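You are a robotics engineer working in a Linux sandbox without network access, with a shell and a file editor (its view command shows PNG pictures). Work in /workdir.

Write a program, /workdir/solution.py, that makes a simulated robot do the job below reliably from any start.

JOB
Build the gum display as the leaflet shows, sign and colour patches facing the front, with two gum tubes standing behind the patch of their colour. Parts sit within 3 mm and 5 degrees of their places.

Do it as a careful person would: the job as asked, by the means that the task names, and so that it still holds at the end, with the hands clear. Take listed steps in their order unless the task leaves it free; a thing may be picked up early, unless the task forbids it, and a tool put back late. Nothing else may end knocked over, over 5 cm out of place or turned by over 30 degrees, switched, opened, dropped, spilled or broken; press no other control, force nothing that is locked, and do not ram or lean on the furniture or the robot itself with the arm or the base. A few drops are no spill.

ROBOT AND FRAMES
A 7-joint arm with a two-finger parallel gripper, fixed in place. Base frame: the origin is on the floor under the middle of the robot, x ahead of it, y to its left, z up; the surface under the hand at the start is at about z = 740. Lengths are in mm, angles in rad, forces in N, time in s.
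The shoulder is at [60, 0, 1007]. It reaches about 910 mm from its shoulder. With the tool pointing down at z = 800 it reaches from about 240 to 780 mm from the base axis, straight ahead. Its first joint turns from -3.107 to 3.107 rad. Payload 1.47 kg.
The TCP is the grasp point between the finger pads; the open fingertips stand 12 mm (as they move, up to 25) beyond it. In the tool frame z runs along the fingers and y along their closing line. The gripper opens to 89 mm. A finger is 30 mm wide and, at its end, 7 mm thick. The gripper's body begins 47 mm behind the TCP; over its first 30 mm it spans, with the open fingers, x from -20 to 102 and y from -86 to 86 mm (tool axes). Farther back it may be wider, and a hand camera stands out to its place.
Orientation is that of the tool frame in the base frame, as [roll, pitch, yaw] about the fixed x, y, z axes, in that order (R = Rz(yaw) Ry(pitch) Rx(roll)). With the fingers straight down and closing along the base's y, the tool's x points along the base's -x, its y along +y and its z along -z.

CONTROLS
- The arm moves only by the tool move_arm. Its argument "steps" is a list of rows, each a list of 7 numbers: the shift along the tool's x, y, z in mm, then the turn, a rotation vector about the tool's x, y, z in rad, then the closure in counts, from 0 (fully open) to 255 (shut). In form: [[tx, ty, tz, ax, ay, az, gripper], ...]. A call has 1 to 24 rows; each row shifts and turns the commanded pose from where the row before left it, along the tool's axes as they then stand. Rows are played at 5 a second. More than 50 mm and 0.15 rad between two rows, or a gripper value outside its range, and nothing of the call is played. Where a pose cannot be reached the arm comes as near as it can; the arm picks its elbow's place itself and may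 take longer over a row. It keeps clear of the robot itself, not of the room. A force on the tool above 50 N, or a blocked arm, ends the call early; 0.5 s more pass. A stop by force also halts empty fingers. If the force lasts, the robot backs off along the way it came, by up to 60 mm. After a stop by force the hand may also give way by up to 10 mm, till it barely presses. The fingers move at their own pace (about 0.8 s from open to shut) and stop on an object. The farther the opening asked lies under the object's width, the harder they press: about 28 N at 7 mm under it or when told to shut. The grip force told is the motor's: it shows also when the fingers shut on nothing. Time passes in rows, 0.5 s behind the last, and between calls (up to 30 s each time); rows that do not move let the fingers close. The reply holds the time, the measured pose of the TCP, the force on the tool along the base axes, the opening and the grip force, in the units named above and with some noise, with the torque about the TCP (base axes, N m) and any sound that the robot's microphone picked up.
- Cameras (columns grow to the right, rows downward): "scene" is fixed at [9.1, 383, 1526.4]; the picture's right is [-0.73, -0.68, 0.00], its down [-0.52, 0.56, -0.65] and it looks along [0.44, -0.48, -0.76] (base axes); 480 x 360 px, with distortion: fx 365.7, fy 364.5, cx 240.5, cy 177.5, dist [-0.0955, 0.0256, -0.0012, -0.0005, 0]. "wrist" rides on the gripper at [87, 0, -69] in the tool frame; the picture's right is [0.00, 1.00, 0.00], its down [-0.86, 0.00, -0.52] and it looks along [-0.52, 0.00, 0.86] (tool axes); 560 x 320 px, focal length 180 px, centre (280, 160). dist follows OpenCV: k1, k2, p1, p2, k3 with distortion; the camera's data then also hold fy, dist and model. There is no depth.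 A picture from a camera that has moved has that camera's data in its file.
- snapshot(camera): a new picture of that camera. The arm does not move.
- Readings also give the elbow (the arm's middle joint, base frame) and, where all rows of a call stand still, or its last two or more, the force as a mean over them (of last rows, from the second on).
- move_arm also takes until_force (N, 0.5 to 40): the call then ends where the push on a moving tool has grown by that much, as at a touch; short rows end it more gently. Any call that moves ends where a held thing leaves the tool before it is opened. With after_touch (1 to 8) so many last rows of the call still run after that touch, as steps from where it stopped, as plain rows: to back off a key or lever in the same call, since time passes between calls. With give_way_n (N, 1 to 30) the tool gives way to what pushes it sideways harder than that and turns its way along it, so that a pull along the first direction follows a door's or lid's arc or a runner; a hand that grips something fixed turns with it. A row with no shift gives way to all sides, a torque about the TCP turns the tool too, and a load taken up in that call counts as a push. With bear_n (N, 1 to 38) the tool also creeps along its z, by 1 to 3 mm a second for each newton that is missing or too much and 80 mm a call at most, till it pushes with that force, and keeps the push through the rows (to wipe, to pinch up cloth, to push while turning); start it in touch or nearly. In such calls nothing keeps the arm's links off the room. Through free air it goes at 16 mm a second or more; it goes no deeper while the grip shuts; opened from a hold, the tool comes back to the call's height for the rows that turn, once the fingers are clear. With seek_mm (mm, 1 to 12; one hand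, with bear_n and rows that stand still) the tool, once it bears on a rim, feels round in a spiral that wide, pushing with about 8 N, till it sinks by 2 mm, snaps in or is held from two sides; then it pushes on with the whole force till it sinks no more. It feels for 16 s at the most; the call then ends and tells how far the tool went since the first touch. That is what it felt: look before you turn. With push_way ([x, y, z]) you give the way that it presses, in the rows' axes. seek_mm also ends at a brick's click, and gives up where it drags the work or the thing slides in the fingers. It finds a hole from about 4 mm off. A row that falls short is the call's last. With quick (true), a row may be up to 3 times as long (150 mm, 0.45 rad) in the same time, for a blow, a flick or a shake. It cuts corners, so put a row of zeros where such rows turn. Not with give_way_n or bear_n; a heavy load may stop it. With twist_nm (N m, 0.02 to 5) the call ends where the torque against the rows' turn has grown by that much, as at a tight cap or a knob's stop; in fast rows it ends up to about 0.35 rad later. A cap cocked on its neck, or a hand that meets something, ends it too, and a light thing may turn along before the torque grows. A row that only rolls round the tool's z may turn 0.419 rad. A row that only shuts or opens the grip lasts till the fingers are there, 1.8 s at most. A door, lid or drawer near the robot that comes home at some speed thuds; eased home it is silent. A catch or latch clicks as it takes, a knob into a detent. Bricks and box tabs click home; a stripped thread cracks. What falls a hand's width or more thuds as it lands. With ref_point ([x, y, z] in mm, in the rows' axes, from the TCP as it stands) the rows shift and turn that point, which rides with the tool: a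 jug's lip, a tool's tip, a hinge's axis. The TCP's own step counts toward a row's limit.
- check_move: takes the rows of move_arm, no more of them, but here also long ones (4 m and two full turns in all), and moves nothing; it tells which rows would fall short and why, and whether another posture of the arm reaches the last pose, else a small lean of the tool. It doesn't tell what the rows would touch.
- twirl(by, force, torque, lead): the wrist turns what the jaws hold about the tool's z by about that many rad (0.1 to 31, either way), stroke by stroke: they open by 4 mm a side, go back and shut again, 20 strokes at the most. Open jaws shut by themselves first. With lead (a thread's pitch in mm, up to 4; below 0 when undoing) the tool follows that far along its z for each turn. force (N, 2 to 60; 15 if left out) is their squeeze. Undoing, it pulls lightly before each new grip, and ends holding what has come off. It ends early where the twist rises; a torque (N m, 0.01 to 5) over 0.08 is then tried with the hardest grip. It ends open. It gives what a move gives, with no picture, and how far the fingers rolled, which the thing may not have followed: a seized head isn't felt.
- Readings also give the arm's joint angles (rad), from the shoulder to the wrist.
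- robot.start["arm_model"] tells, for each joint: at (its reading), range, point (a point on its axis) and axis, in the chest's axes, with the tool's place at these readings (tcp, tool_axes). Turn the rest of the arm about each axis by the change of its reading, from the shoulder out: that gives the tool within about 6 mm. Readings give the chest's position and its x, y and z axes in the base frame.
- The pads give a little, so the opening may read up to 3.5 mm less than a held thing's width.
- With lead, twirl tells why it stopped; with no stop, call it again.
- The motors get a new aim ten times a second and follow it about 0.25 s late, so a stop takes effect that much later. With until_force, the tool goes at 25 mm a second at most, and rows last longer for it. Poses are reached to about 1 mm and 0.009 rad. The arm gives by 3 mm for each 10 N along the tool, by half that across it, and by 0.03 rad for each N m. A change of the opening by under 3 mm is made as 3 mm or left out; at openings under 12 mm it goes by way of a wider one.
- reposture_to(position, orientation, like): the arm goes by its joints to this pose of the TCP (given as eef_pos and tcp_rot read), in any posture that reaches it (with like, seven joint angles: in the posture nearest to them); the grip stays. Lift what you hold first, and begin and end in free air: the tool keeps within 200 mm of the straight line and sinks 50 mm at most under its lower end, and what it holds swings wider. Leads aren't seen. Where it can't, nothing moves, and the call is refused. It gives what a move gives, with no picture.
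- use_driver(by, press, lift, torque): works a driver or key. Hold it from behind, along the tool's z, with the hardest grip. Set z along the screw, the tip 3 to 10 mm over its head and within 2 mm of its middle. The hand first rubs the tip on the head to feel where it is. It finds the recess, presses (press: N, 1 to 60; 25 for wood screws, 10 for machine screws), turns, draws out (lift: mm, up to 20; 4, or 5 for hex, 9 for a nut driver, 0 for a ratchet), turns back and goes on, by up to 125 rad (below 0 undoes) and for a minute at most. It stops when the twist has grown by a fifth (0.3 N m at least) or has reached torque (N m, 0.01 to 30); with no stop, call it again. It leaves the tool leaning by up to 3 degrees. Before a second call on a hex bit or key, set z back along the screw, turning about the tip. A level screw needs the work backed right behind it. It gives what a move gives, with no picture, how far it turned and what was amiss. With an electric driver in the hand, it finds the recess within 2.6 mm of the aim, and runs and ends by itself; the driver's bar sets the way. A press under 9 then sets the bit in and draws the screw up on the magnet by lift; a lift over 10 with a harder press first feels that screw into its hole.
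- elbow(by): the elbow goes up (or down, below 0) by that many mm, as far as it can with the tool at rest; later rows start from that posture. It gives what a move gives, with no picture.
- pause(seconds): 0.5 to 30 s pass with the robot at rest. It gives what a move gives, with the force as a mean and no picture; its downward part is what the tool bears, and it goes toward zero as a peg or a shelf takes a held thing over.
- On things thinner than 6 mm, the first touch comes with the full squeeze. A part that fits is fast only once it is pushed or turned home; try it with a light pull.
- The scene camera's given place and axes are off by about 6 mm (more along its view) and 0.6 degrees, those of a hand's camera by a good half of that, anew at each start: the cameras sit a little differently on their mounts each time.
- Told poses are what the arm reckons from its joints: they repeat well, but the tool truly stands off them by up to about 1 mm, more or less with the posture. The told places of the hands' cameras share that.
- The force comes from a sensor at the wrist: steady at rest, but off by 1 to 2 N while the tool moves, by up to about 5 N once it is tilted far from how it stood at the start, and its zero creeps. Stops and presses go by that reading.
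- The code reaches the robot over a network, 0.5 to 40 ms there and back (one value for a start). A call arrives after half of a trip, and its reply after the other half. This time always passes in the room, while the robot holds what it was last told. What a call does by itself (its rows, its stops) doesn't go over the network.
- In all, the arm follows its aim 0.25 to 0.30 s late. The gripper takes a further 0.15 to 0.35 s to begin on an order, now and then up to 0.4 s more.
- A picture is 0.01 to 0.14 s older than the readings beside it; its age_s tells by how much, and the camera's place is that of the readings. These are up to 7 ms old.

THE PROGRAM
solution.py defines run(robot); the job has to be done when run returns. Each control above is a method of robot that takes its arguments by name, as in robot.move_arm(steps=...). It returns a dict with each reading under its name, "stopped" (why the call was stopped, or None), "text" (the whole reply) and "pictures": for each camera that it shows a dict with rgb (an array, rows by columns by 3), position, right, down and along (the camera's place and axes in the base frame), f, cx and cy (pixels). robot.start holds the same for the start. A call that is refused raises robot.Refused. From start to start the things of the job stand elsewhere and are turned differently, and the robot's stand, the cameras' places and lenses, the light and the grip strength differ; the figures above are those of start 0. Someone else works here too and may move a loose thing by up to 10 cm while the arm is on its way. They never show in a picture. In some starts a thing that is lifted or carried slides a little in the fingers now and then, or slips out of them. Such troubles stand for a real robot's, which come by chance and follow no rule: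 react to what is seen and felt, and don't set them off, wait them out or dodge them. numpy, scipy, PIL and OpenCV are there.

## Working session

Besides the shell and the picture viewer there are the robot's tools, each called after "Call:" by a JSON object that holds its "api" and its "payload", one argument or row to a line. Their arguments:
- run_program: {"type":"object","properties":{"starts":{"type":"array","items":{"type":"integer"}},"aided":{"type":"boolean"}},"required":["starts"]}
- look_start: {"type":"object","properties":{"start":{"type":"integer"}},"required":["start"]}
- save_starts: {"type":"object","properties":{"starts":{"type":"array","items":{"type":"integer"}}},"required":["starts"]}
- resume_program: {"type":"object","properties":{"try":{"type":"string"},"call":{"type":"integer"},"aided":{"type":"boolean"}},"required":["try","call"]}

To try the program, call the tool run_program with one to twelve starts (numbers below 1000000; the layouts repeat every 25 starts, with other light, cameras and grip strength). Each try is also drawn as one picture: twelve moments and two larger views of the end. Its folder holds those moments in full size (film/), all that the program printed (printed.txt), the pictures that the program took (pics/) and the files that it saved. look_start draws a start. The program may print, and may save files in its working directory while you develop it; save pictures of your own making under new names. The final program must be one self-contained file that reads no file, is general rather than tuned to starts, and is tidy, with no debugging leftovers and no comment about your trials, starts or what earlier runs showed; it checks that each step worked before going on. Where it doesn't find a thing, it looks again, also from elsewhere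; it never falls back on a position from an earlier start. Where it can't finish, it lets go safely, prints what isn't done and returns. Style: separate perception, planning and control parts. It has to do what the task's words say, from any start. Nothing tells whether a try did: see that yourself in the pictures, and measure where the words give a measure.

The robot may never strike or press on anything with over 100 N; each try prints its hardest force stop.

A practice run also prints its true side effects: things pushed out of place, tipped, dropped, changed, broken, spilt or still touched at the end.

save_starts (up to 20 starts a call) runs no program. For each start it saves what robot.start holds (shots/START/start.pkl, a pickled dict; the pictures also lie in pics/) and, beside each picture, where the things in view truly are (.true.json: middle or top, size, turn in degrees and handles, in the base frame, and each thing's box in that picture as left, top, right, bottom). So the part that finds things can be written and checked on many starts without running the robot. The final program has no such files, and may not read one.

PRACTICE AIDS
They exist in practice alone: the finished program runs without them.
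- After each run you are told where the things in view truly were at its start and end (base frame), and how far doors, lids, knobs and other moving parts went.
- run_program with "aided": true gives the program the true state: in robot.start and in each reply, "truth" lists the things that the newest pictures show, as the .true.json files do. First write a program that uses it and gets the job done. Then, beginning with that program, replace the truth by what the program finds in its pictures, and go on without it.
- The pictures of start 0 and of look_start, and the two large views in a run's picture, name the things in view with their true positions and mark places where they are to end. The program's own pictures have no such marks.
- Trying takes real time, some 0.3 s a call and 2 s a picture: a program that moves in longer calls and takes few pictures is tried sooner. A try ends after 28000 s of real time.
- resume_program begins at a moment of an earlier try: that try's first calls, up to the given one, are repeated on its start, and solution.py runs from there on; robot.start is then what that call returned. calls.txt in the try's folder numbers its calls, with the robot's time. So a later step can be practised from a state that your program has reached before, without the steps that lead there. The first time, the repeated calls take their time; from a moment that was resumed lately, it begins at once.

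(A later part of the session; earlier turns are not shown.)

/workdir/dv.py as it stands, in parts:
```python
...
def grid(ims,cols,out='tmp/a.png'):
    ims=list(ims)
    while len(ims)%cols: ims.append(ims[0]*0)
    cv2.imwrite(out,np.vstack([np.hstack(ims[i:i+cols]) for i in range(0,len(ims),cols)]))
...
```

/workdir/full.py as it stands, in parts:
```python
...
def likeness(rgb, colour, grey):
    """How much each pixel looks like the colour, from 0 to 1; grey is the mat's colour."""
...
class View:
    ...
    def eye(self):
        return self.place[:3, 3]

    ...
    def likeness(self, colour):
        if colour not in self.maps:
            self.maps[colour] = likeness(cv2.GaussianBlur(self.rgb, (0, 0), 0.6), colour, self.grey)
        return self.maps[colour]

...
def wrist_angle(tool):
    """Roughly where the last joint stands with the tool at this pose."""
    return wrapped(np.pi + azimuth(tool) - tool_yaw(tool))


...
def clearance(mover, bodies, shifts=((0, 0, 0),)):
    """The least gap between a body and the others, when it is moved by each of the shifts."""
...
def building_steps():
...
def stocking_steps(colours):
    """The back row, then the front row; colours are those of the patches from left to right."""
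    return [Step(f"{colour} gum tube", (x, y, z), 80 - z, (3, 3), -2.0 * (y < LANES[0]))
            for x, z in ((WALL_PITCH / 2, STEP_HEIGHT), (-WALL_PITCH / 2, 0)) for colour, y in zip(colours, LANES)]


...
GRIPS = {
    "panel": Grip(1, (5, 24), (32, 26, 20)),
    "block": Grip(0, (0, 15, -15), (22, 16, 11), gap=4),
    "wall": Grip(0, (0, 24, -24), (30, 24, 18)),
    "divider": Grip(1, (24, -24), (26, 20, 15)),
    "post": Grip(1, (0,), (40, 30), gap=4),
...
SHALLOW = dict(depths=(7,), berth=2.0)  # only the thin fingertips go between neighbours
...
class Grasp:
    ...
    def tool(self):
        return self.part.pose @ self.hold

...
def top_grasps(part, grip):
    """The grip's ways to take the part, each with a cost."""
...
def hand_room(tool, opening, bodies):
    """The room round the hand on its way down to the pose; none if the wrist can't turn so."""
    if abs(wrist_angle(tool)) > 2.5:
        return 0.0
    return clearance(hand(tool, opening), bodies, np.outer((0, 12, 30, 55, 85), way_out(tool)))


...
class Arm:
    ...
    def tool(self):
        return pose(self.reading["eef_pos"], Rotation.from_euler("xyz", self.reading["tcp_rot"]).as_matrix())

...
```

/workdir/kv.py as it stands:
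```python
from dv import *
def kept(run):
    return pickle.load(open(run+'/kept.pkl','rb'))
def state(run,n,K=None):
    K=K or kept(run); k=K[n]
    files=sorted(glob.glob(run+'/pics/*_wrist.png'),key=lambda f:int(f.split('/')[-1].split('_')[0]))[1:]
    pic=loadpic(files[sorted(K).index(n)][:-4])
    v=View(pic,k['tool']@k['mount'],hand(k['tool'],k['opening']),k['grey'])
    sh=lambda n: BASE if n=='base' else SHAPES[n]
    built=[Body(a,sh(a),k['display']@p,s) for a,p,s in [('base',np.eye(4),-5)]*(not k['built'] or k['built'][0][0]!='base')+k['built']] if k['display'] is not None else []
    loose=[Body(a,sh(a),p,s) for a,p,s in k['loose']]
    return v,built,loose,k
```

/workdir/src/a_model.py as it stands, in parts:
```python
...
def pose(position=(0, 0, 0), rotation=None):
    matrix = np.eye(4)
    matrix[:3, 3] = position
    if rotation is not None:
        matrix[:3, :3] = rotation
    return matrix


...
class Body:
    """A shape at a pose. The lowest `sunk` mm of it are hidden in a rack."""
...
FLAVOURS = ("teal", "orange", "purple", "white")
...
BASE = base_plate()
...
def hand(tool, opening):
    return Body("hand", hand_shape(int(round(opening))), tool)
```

```bash
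cd /workdir && grep -n "=====" runs/025_start6/log.txt | tail -6; awk '/===== teal/{f=1} f' runs/025_start6/log.txt | grep -v "opened\|  see\|snap" | cut -c1-190 | head -110; echo ------; awk '/===== step/{f=1} f' runs/025_start16/log.txt | cut -c1-190 | head -70
```

```text
344:===== sign post [ 76.  75. -14.] call 317
363:===== header sign [76.  0. 91.] call 341
384:===== teal gum tube [24.   71.25 28.  ] call 372
424:===== orange gum tube [24.   23.75 28.  ] call 435
446:===== purple gum tube [ 24.   -23.75  28.  ] call 457
470:===== white gum tube [ 24.   -71.25  28.  ] call 482
===== teal gum tube [24.   71.25 28.  ] call 372
grasp 0 [-4.84  0.   79.88] width 34.6 from [ 0.19  0.06 -0.98] to [ 0.14  0.14 -0.98] [0. 0. 1.] [9.7  9.04]
   at grasp [ 0.52 -0.28  0.01  1.21 -1.41 -2.6 ]
   closed 34.9 27.9 [0.2, 1.0, 0.1]
   held [-0.63 -0.14 -0.03  0.11  0.94 -0.02] 0.87 52
   slide 0.0 0.7 0.0
   display [ 0.05 -0.13  0.  ] -0.86 0.83 618
   held [ 0.02  0.52 -0.02  0.43  0.8  -0.12] 0.61 47
   gap -3.49 [-0.4, 0.7, 4.2] [ 0.11  0.29  3.59  1.59  5.15 -2.74]
   display [0.26 0.08 0.  ] 1.52 0.88 570
   placed [ 1.52  0.24  0.03 -0.12  0.51  0.  ] 0.76 32 [0.69 0.89 0.82]
   stopped: 398 stopped in row 22: touch [453.3 418.1 901.6] [0.0, 0.9, 0.3] 0.0
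   PRESS True 0.46
   SET RIGHT [1.52 0.24] True
   closed 33.9 28.1 [0.3, 1.1, -0.2]
   line up 0.54
   display [-0.26  0.04  0.  ] -2.27 0.88 568
   placed [ 1.99 -0.27  0.05  0.28  0.44 -0.  ] 0.8 31 [0.81 0.83 0.8 ]
   SET RIGHT [ 1.99 -0.27] True
   closed 33.6 27.8 [0.5, 1.1, 0.0]
   stopped: 429 stopped in row 6: touch [452.5 417.9 891.6] [0.2, 0.8, 0.3] 33.6
   display [ 0.3  -0.05  0.  ] -0.34 0.87 556
   placed [-1.    0.37  0.01  0.22 -0.3  -0.  ] 0.63 29 [0.5  0.94 0.77]
===== orange gum tube [24.   23.75 28.  ] call 435
grasp 0 [-4.84  0.   79.88] width 34.6 from [ 0.18  0.07 -0.98] to [ 0.14  0.14 -0.98] [0. 0. 1.] [ 1.7 15. ]
   at grasp [ 0.09 -0.07 -0.66 -2.99 -1.36 -2.3 ]
   closed 34.9 27.8 [0.2, 1.1, 0.2]
   held [ 0.06 -0.1   0.01 -0.3  -2.24 -0.15] 0.83 49
   slide 0.0 0.25 0.0
   display [-0.4  -0.15  0.  ] -1.84 0.91 723
   held [ 0.47  0.09  0.07  2.78  8.24 -0.03] 0.67 51
   gap -2.46 [-1.6, 0.0, 6.2] [ 0.57  1.65  2.61 -0.54 -0.64 -2.01]
   display [0.44 0.16 0.  ] 4.94 0.82 514
   placed [ 1.7  -1.97  0.03  0.9  -0.07 -0.  ] 0.65 31 [0.5  0.94 0.8 ]
   SET RIGHT [ 1.7  -1.97] False
===== purple gum tube [ 24.   -23.75  28.  ] call 457
grasp 0 [-4.84  0.   79.88] width 34.6 from [ 0.2   0.04 -0.98] to [ 0.14  0.14 -0.98] [0. 0. 1.] [ 1.7  10.74]
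   at grasp [ 0.48 -0.1  -0.1  -0.04 -3.47  2.54]
   closed 34.9 28.1 [0.0, 0.9, 0.4]
   held [-0.41  0.22 -0.02  0.76  0.81 -0.06] 0.84 51
   slide 0.0 0.62 0.0
   display [-0.45 -0.52  0.  ] -4.44 0.84 690
   held [-0.04  0.32 -0.01  2.57 -1.63 -0.14] 0.7 54
   stopped: 476 stopped in row 8: touch [520.2 349.3 878.6] [0.2, 0.7, 0.6] 34.9
   gap 0.03 [0.2, 0.7, 0.6] [ 0.39  0.82  0.05 -0.05  3.66  1.25]
   display [0.69 0.71 0.  ] 3.41 0.83 522
   placed [ 0.42 -2.12  0.07  0.37  0.28 -0.  ] 0.69 30 [0.56 0.94 0.82]
   SET RIGHT [ 0.42 -2.12] False
===== white gum tube [ 24.   -71.25  28.  ] call 482
grasp 0 [-4.84  0.   79.88] width 34.6 from [ 0.18  0.08 -0.98] to [ 0.14  0.14 -0.98] [0. 0. 1.] [ 1.7 15. ]
   at grasp [ 0.29 -0.06  0.07  2.86 -3.41  0.35]
   closed 34.9 27.7 [-0.1, 0.6, 0.5]
   held [-0.56  0.1  -0.02  0.7   1.09  0.01] 0.75 47
   slide 0.0 0.34 0.0
   display [-0.35 -0.04  0.  ] -4.08 0.76 595
   held [ 0.24  0.14  0.03 -0.44  1.9  -0.02] 0.76 58
   stopped: 500 stopped in row 4: touch [555.1 314.9 890.3] [0.4, 0.4, -0.5] 34.9
   gap 11.97 [0.4, 0.4, -0.5] [  2.59   2.93 -11.69   2.1    1.4   -3.89]
move error [-0.72  0.07  1.72 -2.27 -1.44 -0.17]
   display [0.12 0.26 0.  ] 3.7 0.78 558
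   placed [-1.05 -2.79  0.12  1.06 -0.15 -0.  ] 0.83 35 [0.76 0.95 0.9 ]
SETBACK it does not sit in its place
    guess [745.71 339.56 787.3 ] [0.   0.25 0.97] 0.67
    guess [398.01 228.35 955.62] [-0.81 -0.06 -0.58] 0.64
    guess [414.24 240.55 968.01] [ 0.72 -0.69  0.01] 0.63
    guess [405.87 249.14 968.39] [-0.61  0.79  0.01] 0.63
    guess [745.81 306.57 763.05] [ 0.   -1.   -0.03] 0.62
    guess [403.99 228.71 960.09] [0.8  0.04 0.6 ] 0.61
    guess [635.39 509.64 814.16] [ 0.62 -0.   -0.78] 0.61
    guess [473.92 147.7  904.51] [0.53 0.69 0.5 ] 0.6
    fallen [745.59 339.68 787.44] [-0.01  0.27  0.96] 0.35 75 202
    fallen [397.67 226.71 955.36] [-0.83 -0.06 -0.56] 0.16 44 265
    fallen [413.85 241.72 968.68] [ 0.7  -0.72 -0.01] 0.15 64 303
    fallen [407.19 248.16 968.08] [-0.61  0.79  0.01] 0.16 59 301
    fallen [747.58 308.53 771.88] [ 0.15 -0.97  0.21] 0.18 57 257
    fallen [402.89 227.22 959.08] [0.8  0.03 0.6 ] 0.16 47 262
    fallen [634.43 507.72 817.15] [ 0.63 -0.02 -0.77] 0.31 83 263
    fallen [470.58 149.77 902.17] [0.56 0.64 0.53] 0.25 40 147
    guess [356.27 322.11 937.38] [ 0.82 -0.46  0.35] 0.67
    guess [320.64 315.3  910.26] [-0.41 -0.71 -0.58] 0.67
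    guess [590.49 402.09 923.26] [ 0.7  -0.1  -0.71] 0.67
    guess [325.95 321.98 918.06] [0.52 0.59 0.62] 0.65
    guess [549.22 553.45 762.72] [ 1.   -0.05 -0.  ] 0.65
    guess [638.89 445.5  763.74] [-0.64  0.77  0.03] 0.64
    guess [313.25 289.38 892.62] [-0.02 -0.85 -0.52] 0.63
    guess [381.88 285.85 933.7 ] [ 0.08 -0.87 -0.48] 0.61
    fallen [355.43 324.44 936.53] [ 0.8  -0.43  0.42] 0.12 25 161
    fallen [318.26 315.5  910.21] [-0.45 -0.69 -0.57] 0.13 26 196
    fallen [590.39 400.62 922.52] [ 0.69 -0.1  -0.72] 0.38 103 251
    fallen [325.56 320.56 917.19] [0.52 0.61 0.59] 0.09 18 171
    fallen [548.1  557.13 759.69] [ 0.99 -0.11  0.05] 0.35 77 222
    fallen [643.7  445.06 753.97] [-0.53  0.84 -0.11] 0.39 61 134
    fallen [312.77 291.39 893.52] [-0.07 -0.84 -0.54] 0.09 25 190
    fallen [383.92 284.8  932.35] [ 0.07 -0.86 -0.51] 0.15 28 166
    guess [677.86  37.05 850.3 ] [-0.06 -0.31 -0.95] 0.69
    guess [682.49  40.84 855.03] [0.14 0.41 0.9 ] 0.68
    guess [680.2   43.61 867.72] [0.1  0.3  0.95] 0.68
    guess [673.72  33.44 846.34] [ 0.04  0.   -1.  ] 0.66
    guess [674.78  33.64 854.42] [0.01 0.03 1.  ] 0.66
    guess [688.97  36.39 853.3 ] [0.52 0.13 0.85] 0.65
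    guess [679.61  43.7  862.55] [-0.13 -0.31 -0.94] 0.64
    guess [475.71 120.27 886.1 ] [0.82 0.02 0.57] 0.64
    fallen [678.38  43.24 852.99] [-0.16 -0.37 -0.91] 0.17 32 186
    fallen [684.14  40.59 854.51] [0.14 0.46 0.88] 0.2 38 178
    fallen [680.98  43.32 868.78] [0.04 0.29 0.96] 0.19 37 173
    fallen [674.04  33.06 849.08] [-0.11 -0.08 -0.99] 0.21 38 188
    fallen [674.07  33.6  856.74] [0.09 0.03 1.  ] 0.17 35 197
    fallen [688.64  40.34 857.  ] [0.5  0.12 0.86] 0.26 58 215
    fallen [677.8   45.59 863.56] [-0.16 -0.25 -0.95] 0.21 42 200
    fallen [476.24 121.03 888.21] [0.83 0.03 0.56] 0.22 55 228
------
===== step block [24.  0.  0.] call 103
unwound [-0.106, -0.4, -0.009, 2.108, -0.005, 1.433, -0.016] None
grasp 0 [ 7.11 -0.   40.  ] width 38.0 from [-0.3  -0.02 -0.96] to [-0.3   0.   -0.96] [0. 0. 1.] [7.26 4.73]
   snap 108
   see step block [ 0.29 -0.05  0.   -0.95 -0.28  2.27] 0.87 136 147 [0.95 0.83 0.92]
   at grasp [ 0.56  0.65  0.02 -1.2   4.73  1.4 ]
   closed 40.6 20.1 [0.3, 0.2, 0.3]
   snap 112
   held [ 0.2   1.    0.01 -1.15 -0.02 -2.34] 0.8 146
   snap 117
   slide 0.0 0.81 0.0
   line up 0.68
   stopped: 125 stopped in row 6: touch [ 475.6 -146.   810.5] [-0.2, 0.6, -0.6] 40.6
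   gap -0.15 [-0.2, 0.6, -0.6] [-0.97  0.56 -0.02 -0.27  1.31  2.67]
   opened 48.0 48.0 [-0.1   0.34 -0.21  2.06 -0.02  1.03 -1.87]
SETBACK it had to be moved before it could be taken the right way
   snap 132
   snap 135
   snap 138
   snap 141
    guess [ 477.23 -115.17  768.18] [0.99 0.   0.12] 0.23
    guess [465.72 -95.46 836.17] [-0.99  0.1  -0.07] 0.22
    guess [468.12 -96.25 836.34] [0.99 0.03 0.12] 0.22
    guess [473.89 -82.58 792.45] [ 1.   -0.03 -0.03] 0.21
    guess [462.83 -89.82 835.7 ] [0.14 0.93 0.35] 0.21
    guess [477.15 -99.52 848.6 ] [-1.    0.05  0.08] 0.21
    guess [474.29 -85.93 804.45] [ 1.    0.01 -0.02] 0.21
    guess [462.61 -91.98 834.7 ] [ 0.05 -0.94 -0.33] 0.2
    fallen [ 481.91 -119.76  774.9 ] [ 0.93 -0.01  0.37] 0.39 137 339
    fallen [468.6  -91.92 836.13] [-0.99  0.01 -0.14] 0.22 68 310
    fallen [468.87 -93.19 835.47] [0.98 0.12 0.17] 0.22 96 417
    fallen [478.36 -78.91 787.29] [ 0.99 -0.1   0.02] 0.28 56 199
    fallen [462.08 -87.57 836.77] [0.22 0.9  0.39] 0.2 82 371
    fallen [473.32 -98.49 848.19] [-0.98  0.13  0.15] 0.19 84 414
    fallen [475.51 -88.37 805.4 ] [ 1.   -0.06 -0.02] 0.21 57 247
    fallen [461.94 -91.95 831.33] [ 0.07 -0.94 -0.33] 0.22 82 368
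   snap 145
   snap 148
   snap 151
   snap 154
    guess [476.45 -91.5  832.03] [ 0.99 -0.05 -0.11] 0.2
    guess [475.2  -91.72 831.35] [-0.99  0.07  0.13] 0.2
    guess [ 468.74 -108.97  775.91] [ 0.83 -0.02 -0.56] 0.2
    guess [482.57 -86.42 830.97] [-0.95 -0.24  0.2 ] 0.19
    guess [477.78 -77.34 783.95] [ 0.98 -0.1  -0.17] 0.19
    guess [468.54 -73.1  769.83] [ 0.97 -0.07 -0.22] 0.19
    guess [460.11 -60.31 767.2 ] [0.89 0.46 0.09] 0.18
    guess [457.57 -65.01 763.3 ] [-0.01 -0.02 -1.  ] 0.18
    fallen [476.93 -86.29 832.43] [ 0.99 -0.07 -0.12] 0.25 87 327
    fallen [471.91 -87.88 832.13] [-0.98  0.09  0.19] 0.25 74 297
    fallen [ 468.53 -106.44  774.32] [ 0.86  0.05 -0.51] 0.28 74 268
    fallen [481.95 -83.89 831.55] [-0.94 -0.31  0.16] 0.21 65 312
    fallen [481.7  -78.12 777.82] [ 1.    0.02 -0.07] 0.24 55 206
    fallen [471.37 -76.57 777.  ] [ 0.98  0.01 -0.2 ] 0.28 57 203
    fallen [458.15 -60.48 767.83] [ 0.89  0.46 -0.09] 0.21 48 216
    fallen [456.51 -62.83 762.23] [ 0.01 -0.06 -1.  ] 0.2 47 236
move error [ 1.15 -0.58  0.44  1.47 -0.    1.27]
   snap 159
   snap 162
   snap 165
   snap 168
    guess [176.34 -31.45 768.93] [-0.68 -0.01  0.73] 0.34
    guess [160.91 -26.82 765.62] [ 0.94  0.33 -0.  ] 0.32
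    guess [159.88   7.36 766.72] [-0.99 -0.05  0.12] 0.31
    guess [171.46 -27.21 761.17] [-0.03 -0.01 -1.  ] 0.3
    guess [172.66 -26.43 768.81] [0.93 0.1  0.36] 0.3
    guess [165.01 -19.23 766.84] [-0.99 -0.02  0.16] 0.3
    guess [175.65 -21.91 766.82] [0.83 0.55 0.07] 0.3
    guess [168.68 -44.11 768.69] [0.71 0.03 0.7 ] 0.28
    fallen [186.73 -28.45 776.12] [-0.75  0.    0.66] 0.16 90 383
```

View /workdir/runs/025_start6/film.png

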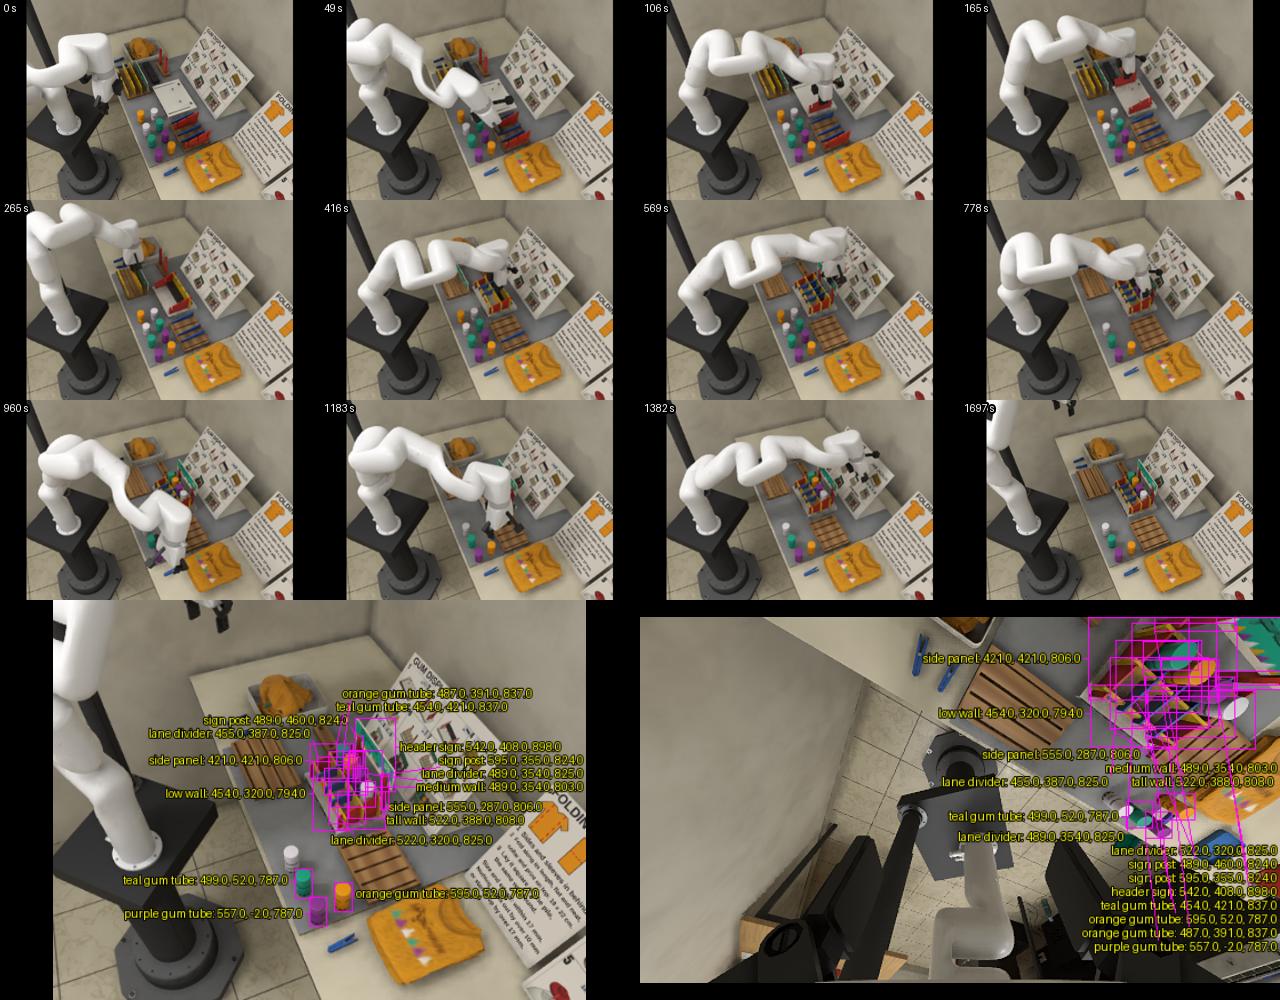

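```bash
cd /workdir && awk '/===== white/{f=1} f' runs/025_start6/log.txt | grep -m8 "snap"; cat t_fa.py; python - <<'EOF'
from kv import *
ims=[]
for run,ns in (('runs/025_start16',(132,135,138,141)),):
    K=kept(run)
    for n in ns:
        v,b,l,k=state(run,n,K)
        ims+= [v.rgb[::-1,::-1,::-1].astype(np.uint8), np.uint8(255*np.dstack([v.likeness('black')]*3))[::-1,::-1]]
grid(ims,2)
EOF
```

```text
   snap 485
   snap 489
   snap 494
   snap 507
   snap 510
   snap 513
   snap 516
   snap 519
from kv import *
def go(run,ns,name,show=True):
    K=kept(run); S=[state(run,n,K) for n in ns]; V=[s[0] for s in S]; _,b,l,k=S[-1]
    pt=np.mean([v.eye for v in V],0); pt[2]=k['display'][2,3]-22
    t=time.time(); LOG.clear(); part=find_fallen(V,Body(name,SHAPES[name],pose()),b+l,pt)
    print(run,name,round(time.time()-t,1),'s'); print('\n'.join(LOG))
    print(' ->',part and (part.centre,np.degrees(np.arccos(part.pose[2,2]))),[(x['centre'],x['tilt']) for x in k['truth'] if x['name']==name])
if __name__=='__main__':
    go('runs/024_start16',[314,317,320,323],'lane divider')
    go('runs/024_start23',[255,258,261,264],'lane divider')
    go('runs/024_start23',[388,391,394,397],'sign post')
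```

View /workdir/tmp/a.png

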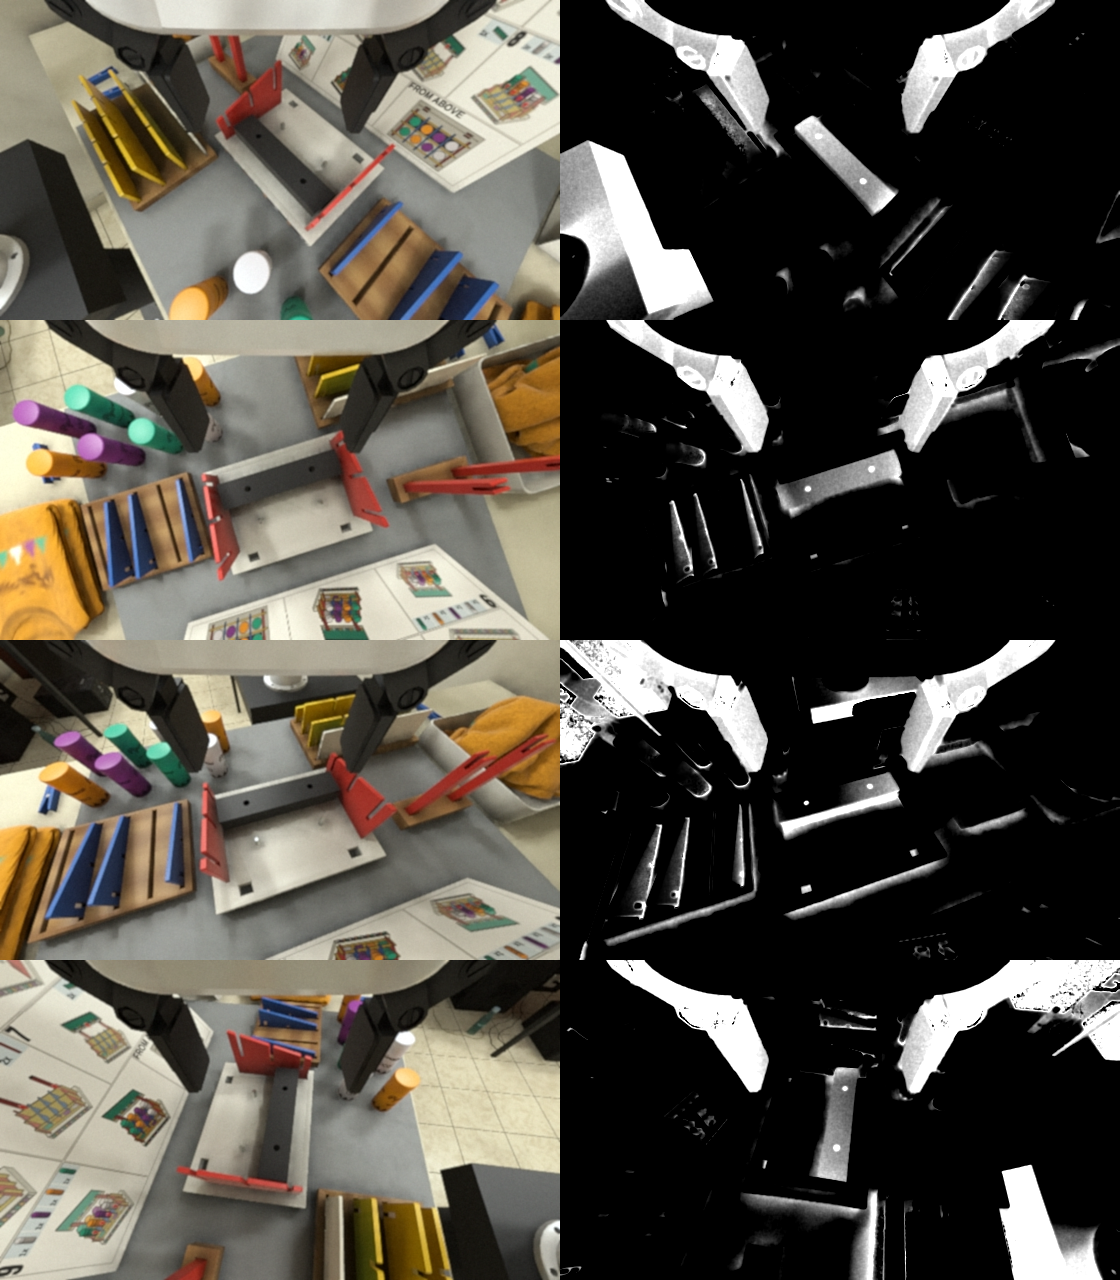

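```bash
cd /workdir && export OMP_NUM_THREADS=1 OPENBLAS_NUM_THREADS=1 && python - <<'EOF'
from kv import *
steps=building_steps()+stocking_steps(FLAVOURS)
base=Body('base',BASE,pose(),-5)
for i in (13,15,16,17,19):
  for full_ in (0,1):
    others=[base]+[s.body for j,s in enumerate(steps) if j<i or (full_ and j!=i)]
    part=steps[i].body
    grip=replace(GRIPS['tube'],**SHALLOW)
    print(i,full_,[(round(c,1),round(hand_room(g.tool@np.eye(4),g.opening,others) if abs(wrist_angle(g.tool))<2.5 else -9,1),round(clearance(hand(g.tool,g.opening),others),1),round(clearance(hand(g.tool,g.opening),[part]),1)) for c,g in top_grasps(part,grip)])
print(GRIPS['tube'], replace(GRIPS['tube'],**SHALLOW))
EOF
```

```text
13 0 [(np.float64(0.0), np.float64(1.0), np.float64(1.0), np.float64(2.2)), (np.float64(0.1), np.float64(1.0), np.float64(1.0), np.float64(2.2)), (np.float64(1.0), np.float64(1.4), np.float64(1.4), np.float64(2.2)), (np.float64(1.1), np.float64(1.4), np.float64(1.4), np.float64(2.2)), (np.float64(2.0), np.float64(0.8), np.float64(0.8), np.float64(2.2)), (np.float64(2.1), -9, np.float64(0.8), np.float64(2.2)), (np.float64(3.0), np.float64(0.9), np.float64(0.9), np.float64(2.2)), (np.float64(3.1), -9, np.float64(-5.3), np.float64(2.2))]
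13 1 [(np.float64(0.0), np.float64(1.0), np.float64(1.0), np.float64(2.2)), (np.float64(0.1), np.float64(1.0), np.float64(1.0), np.float64(2.2)), (np.float64(1.0), np.float64(1.4), np.float64(1.4), np.float64(2.2)), (np.float64(1.1), np.float64(1.4), np.float64(1.4), np.float64(2.2)), (np.float64(2.0), np.float64(0.8), np.float64(0.8), np.float64(2.2)), (np.float64(2.1), -9, np.float64(0.8), np.float64(2.2)), (np.float64(3.0), np.float64(0.9), np.float64(0.9), np.float64(2.2)), (np.float64(3.1), -9, np.float64(-5.3), np.float64(2.2))]
15 0 [(np.float64(0.0), np.float64(1.0), np.float64(1.0), np.float64(2.2)), (np.float64(0.1), np.float64(1.0), np.float64(1.0), np.float64(2.2)), (np.float64(1.0), np.float64(1.4), np.float64(1.4), np.float64(2.2)), (np.float64(1.1), np.float64(1.4), np.float64(1.4), np.float64(2.2)), (np.float64(2.0), np.float64(0.8), np.float64(0.8), np.float64(2.2)), (np.float64(2.1), np.float64(0.8), np.float64(0.8), np.float64(2.2)), (np.float64(3.0), np.float64(0.9), np.float64(0.9), np.float64(2.2)), (np.float64(3.1), np.float64(-5.3), np.float64(-5.3), np.float64(2.2))]
15 1 [(np.float64(0.0), np.float64(1.0), np.float64(1.0), np.float64(2.2)), (np.float64(0.1), np.float64(1.0), np.float64(1.0), np.float64(2.2)), (np.float64(1.0), np.float64(1.4), np.float64(1.4), np.float64(2.2)), (np.float64(1.1), np.float64(1.4), np.float64(1.4), np.float64(2.2)), (np.float64(2.0), np.float64(0.8), np.float64(0.8), np.float64(2.2)), (np.float64(2.1), np.float64(0.8), np.float64(0.8), np.float64(2.2)), (np.float64(3.0), np.float64(0.9), np.float64(0.9), np.float64(2.2)), (np.float64(3.1), np.float64(-5.3), np.float64(-5.3), np.float64(2.2))]
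16 0 [(np.float64(0.0), np.float64(8.0), np.float64(8.0), np.float64(2.2)), (np.float64(0.1), np.float64(2.4), np.float64(2.4), np.float64(2.2)), (np.float64(1.0), np.float64(-6.6), np.float64(-6.6), np.float64(2.2)), (np.float64(1.1), np.float64(4.7), np.float64(4.7), np.float64(2.2)), (np.float64(2.0), np.float64(5.1), np.float64(5.1), np.float64(2.2)), (np.float64(2.1), np.float64(0.2), np.float64(0.2), np.float64(2.2)), (np.float64(3.0), np.float64(3.0), np.float64(3.0), np.float64(2.2)), (np.float64(3.1), np.float64(-14.0), np.float64(-14.0), np.float64(2.2))]
16 1 [(np.float64(0.0), np.float64(1.0), np.float64(1.0), np.float64(2.2)), (np.float64(0.1), np.float64(1.0), np.float64(1.0), np.float64(2.2)), (np.float64(1.0), np.float64(-6.6), np.float64(-6.6), np.float64(2.2)), (np.float64(1.1), np.float64(1.4), np.float64(1.4), np.float64(2.2)), (np.float64(2.0), np.float64(0.8), np.float64(0.8), np.float64(2.2)), (np.float64(2.1), np.float64(0.2), np.float64(0.2), np.float64(2.2)), (np.float64(3.0), np.float64(0.9), np.float64(0.9), np.float64(2.2)), (np.float64(3.1), np.float64(-14.0), np.float64(-14.0), np.float64(2.2))]
17 0 [(np.float64(0.0), np.float64(1.0), np.float64(1.0), np.float64(2.2)), (np.float64(0.1), np.float64(1.0), np.float64(1.0), np.float64(2.2)), (np.float64(1.0), np.float64(-6.6), np.float64(-6.6), np.float64(2.2)), (np.float64(1.1), np.float64(1.4), np.float64(1.4), np.float64(2.2)), (np.float64(2.0), -9, np.float64(0.8), np.float64(2.2)), (np.float64(2.1), np.float64(0.2), np.float64(0.2), np.float64(2.2)), (np.float64(3.0), -9, np.float64(0.9), np.float64(2.2)), (np.float64(3.1), np.float64(-14.0), np.float64(-14.0), np.float64(2.2))]
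17 1 [(np.float64(0.0), np.float64(1.0), np.float64(1.0), np.float64(2.2)), (np.float64(0.1), np.float64(1.0), np.float64(1.0), np.float64(2.2)), (np.float64(1.0), np.float64(-6.6), np.float64(-6.6), np.float64(2.2)), (np.float64(1.1), np.float64(1.4), np.float64(1.4), np.float64(2.2)), (np.float64(2.0), -9, np.float64(0.8), np.float64(2.2)), (np.float64(2.1), np.float64(0.2), np.float64(0.2), np.float64(2.2)), (np.float64(3.0), -9, np.float64(0.9), np.float64(2.2)), (np.float64(3.1), np.float64(-14.0), np.float64(-14.0), np.float64(2.2))]
19 0 [(np.float64(0.0), np.float64(1.0), np.float64(1.0), np.float64(2.2)), (np.float64(0.1), np.float64(1.0), np.float64(1.0), np.float64(2.2)), (np.float64(1.0), np.float64(-6.6), np.float64(-6.6), np.float64(2.2)), (np.float64(1.1), np.float64(1.4), np.float64(1.4), np.float64(2.2)), (np.float64(2.0), np.float64(0.8), np.float64(0.8), np.float64(2.2)), (np.float64(2.1), np.float64(0.2), np.float64(0.2), np.float64(2.2)), (np.float64(3.0), np.float64(0.9), np.float64(0.9), np.float64(2.2)), (np.float64(3.1), np.float64(-14.0), np.float64(-14.0), np.float64(2.2))]
19 1 [(np.float64(0.0), np.float64(1.0), np.float64(1.0), np.float64(2.2)), (np.float64(0.1), np.float64(1.0), np.float64(1.0), np.float64(2.2)), (np.float64(1.0), np.float64(-6.6), np.float64(-6.6), np.float64(2.2)), (np.float64(1.1), np.float64(1.4), np.float64(1.4), np.float64(2.2)), (np.float64(2.0), np.float64(0.8), np.float64(0.8), np.float64(2.2)), (np.float64(2.1), np.float64(0.2), np.float64(0.2), np.float64(2.2)), (np.float64(3.0), np.float64(0.9), np.float64(0.9), np.float64(2.2)), (np.float64(3.1), np.float64(-14.0), np.float64(-14.0), np.float64(2.2))]
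Grip(axis=1, spots=(0,), depths=(20, 16, 13, 10), leans=(0.2, 0.0, 0.35, 0.5), rolls=(0.0,), berth=5.0, gap=1.8) Grip(axis=1, spots=(0,), depths=(7,), leans=(0.2, 0.0, 0.35, 0.5), rolls=(0.0,), berth=2.0, gap=1.8)
```

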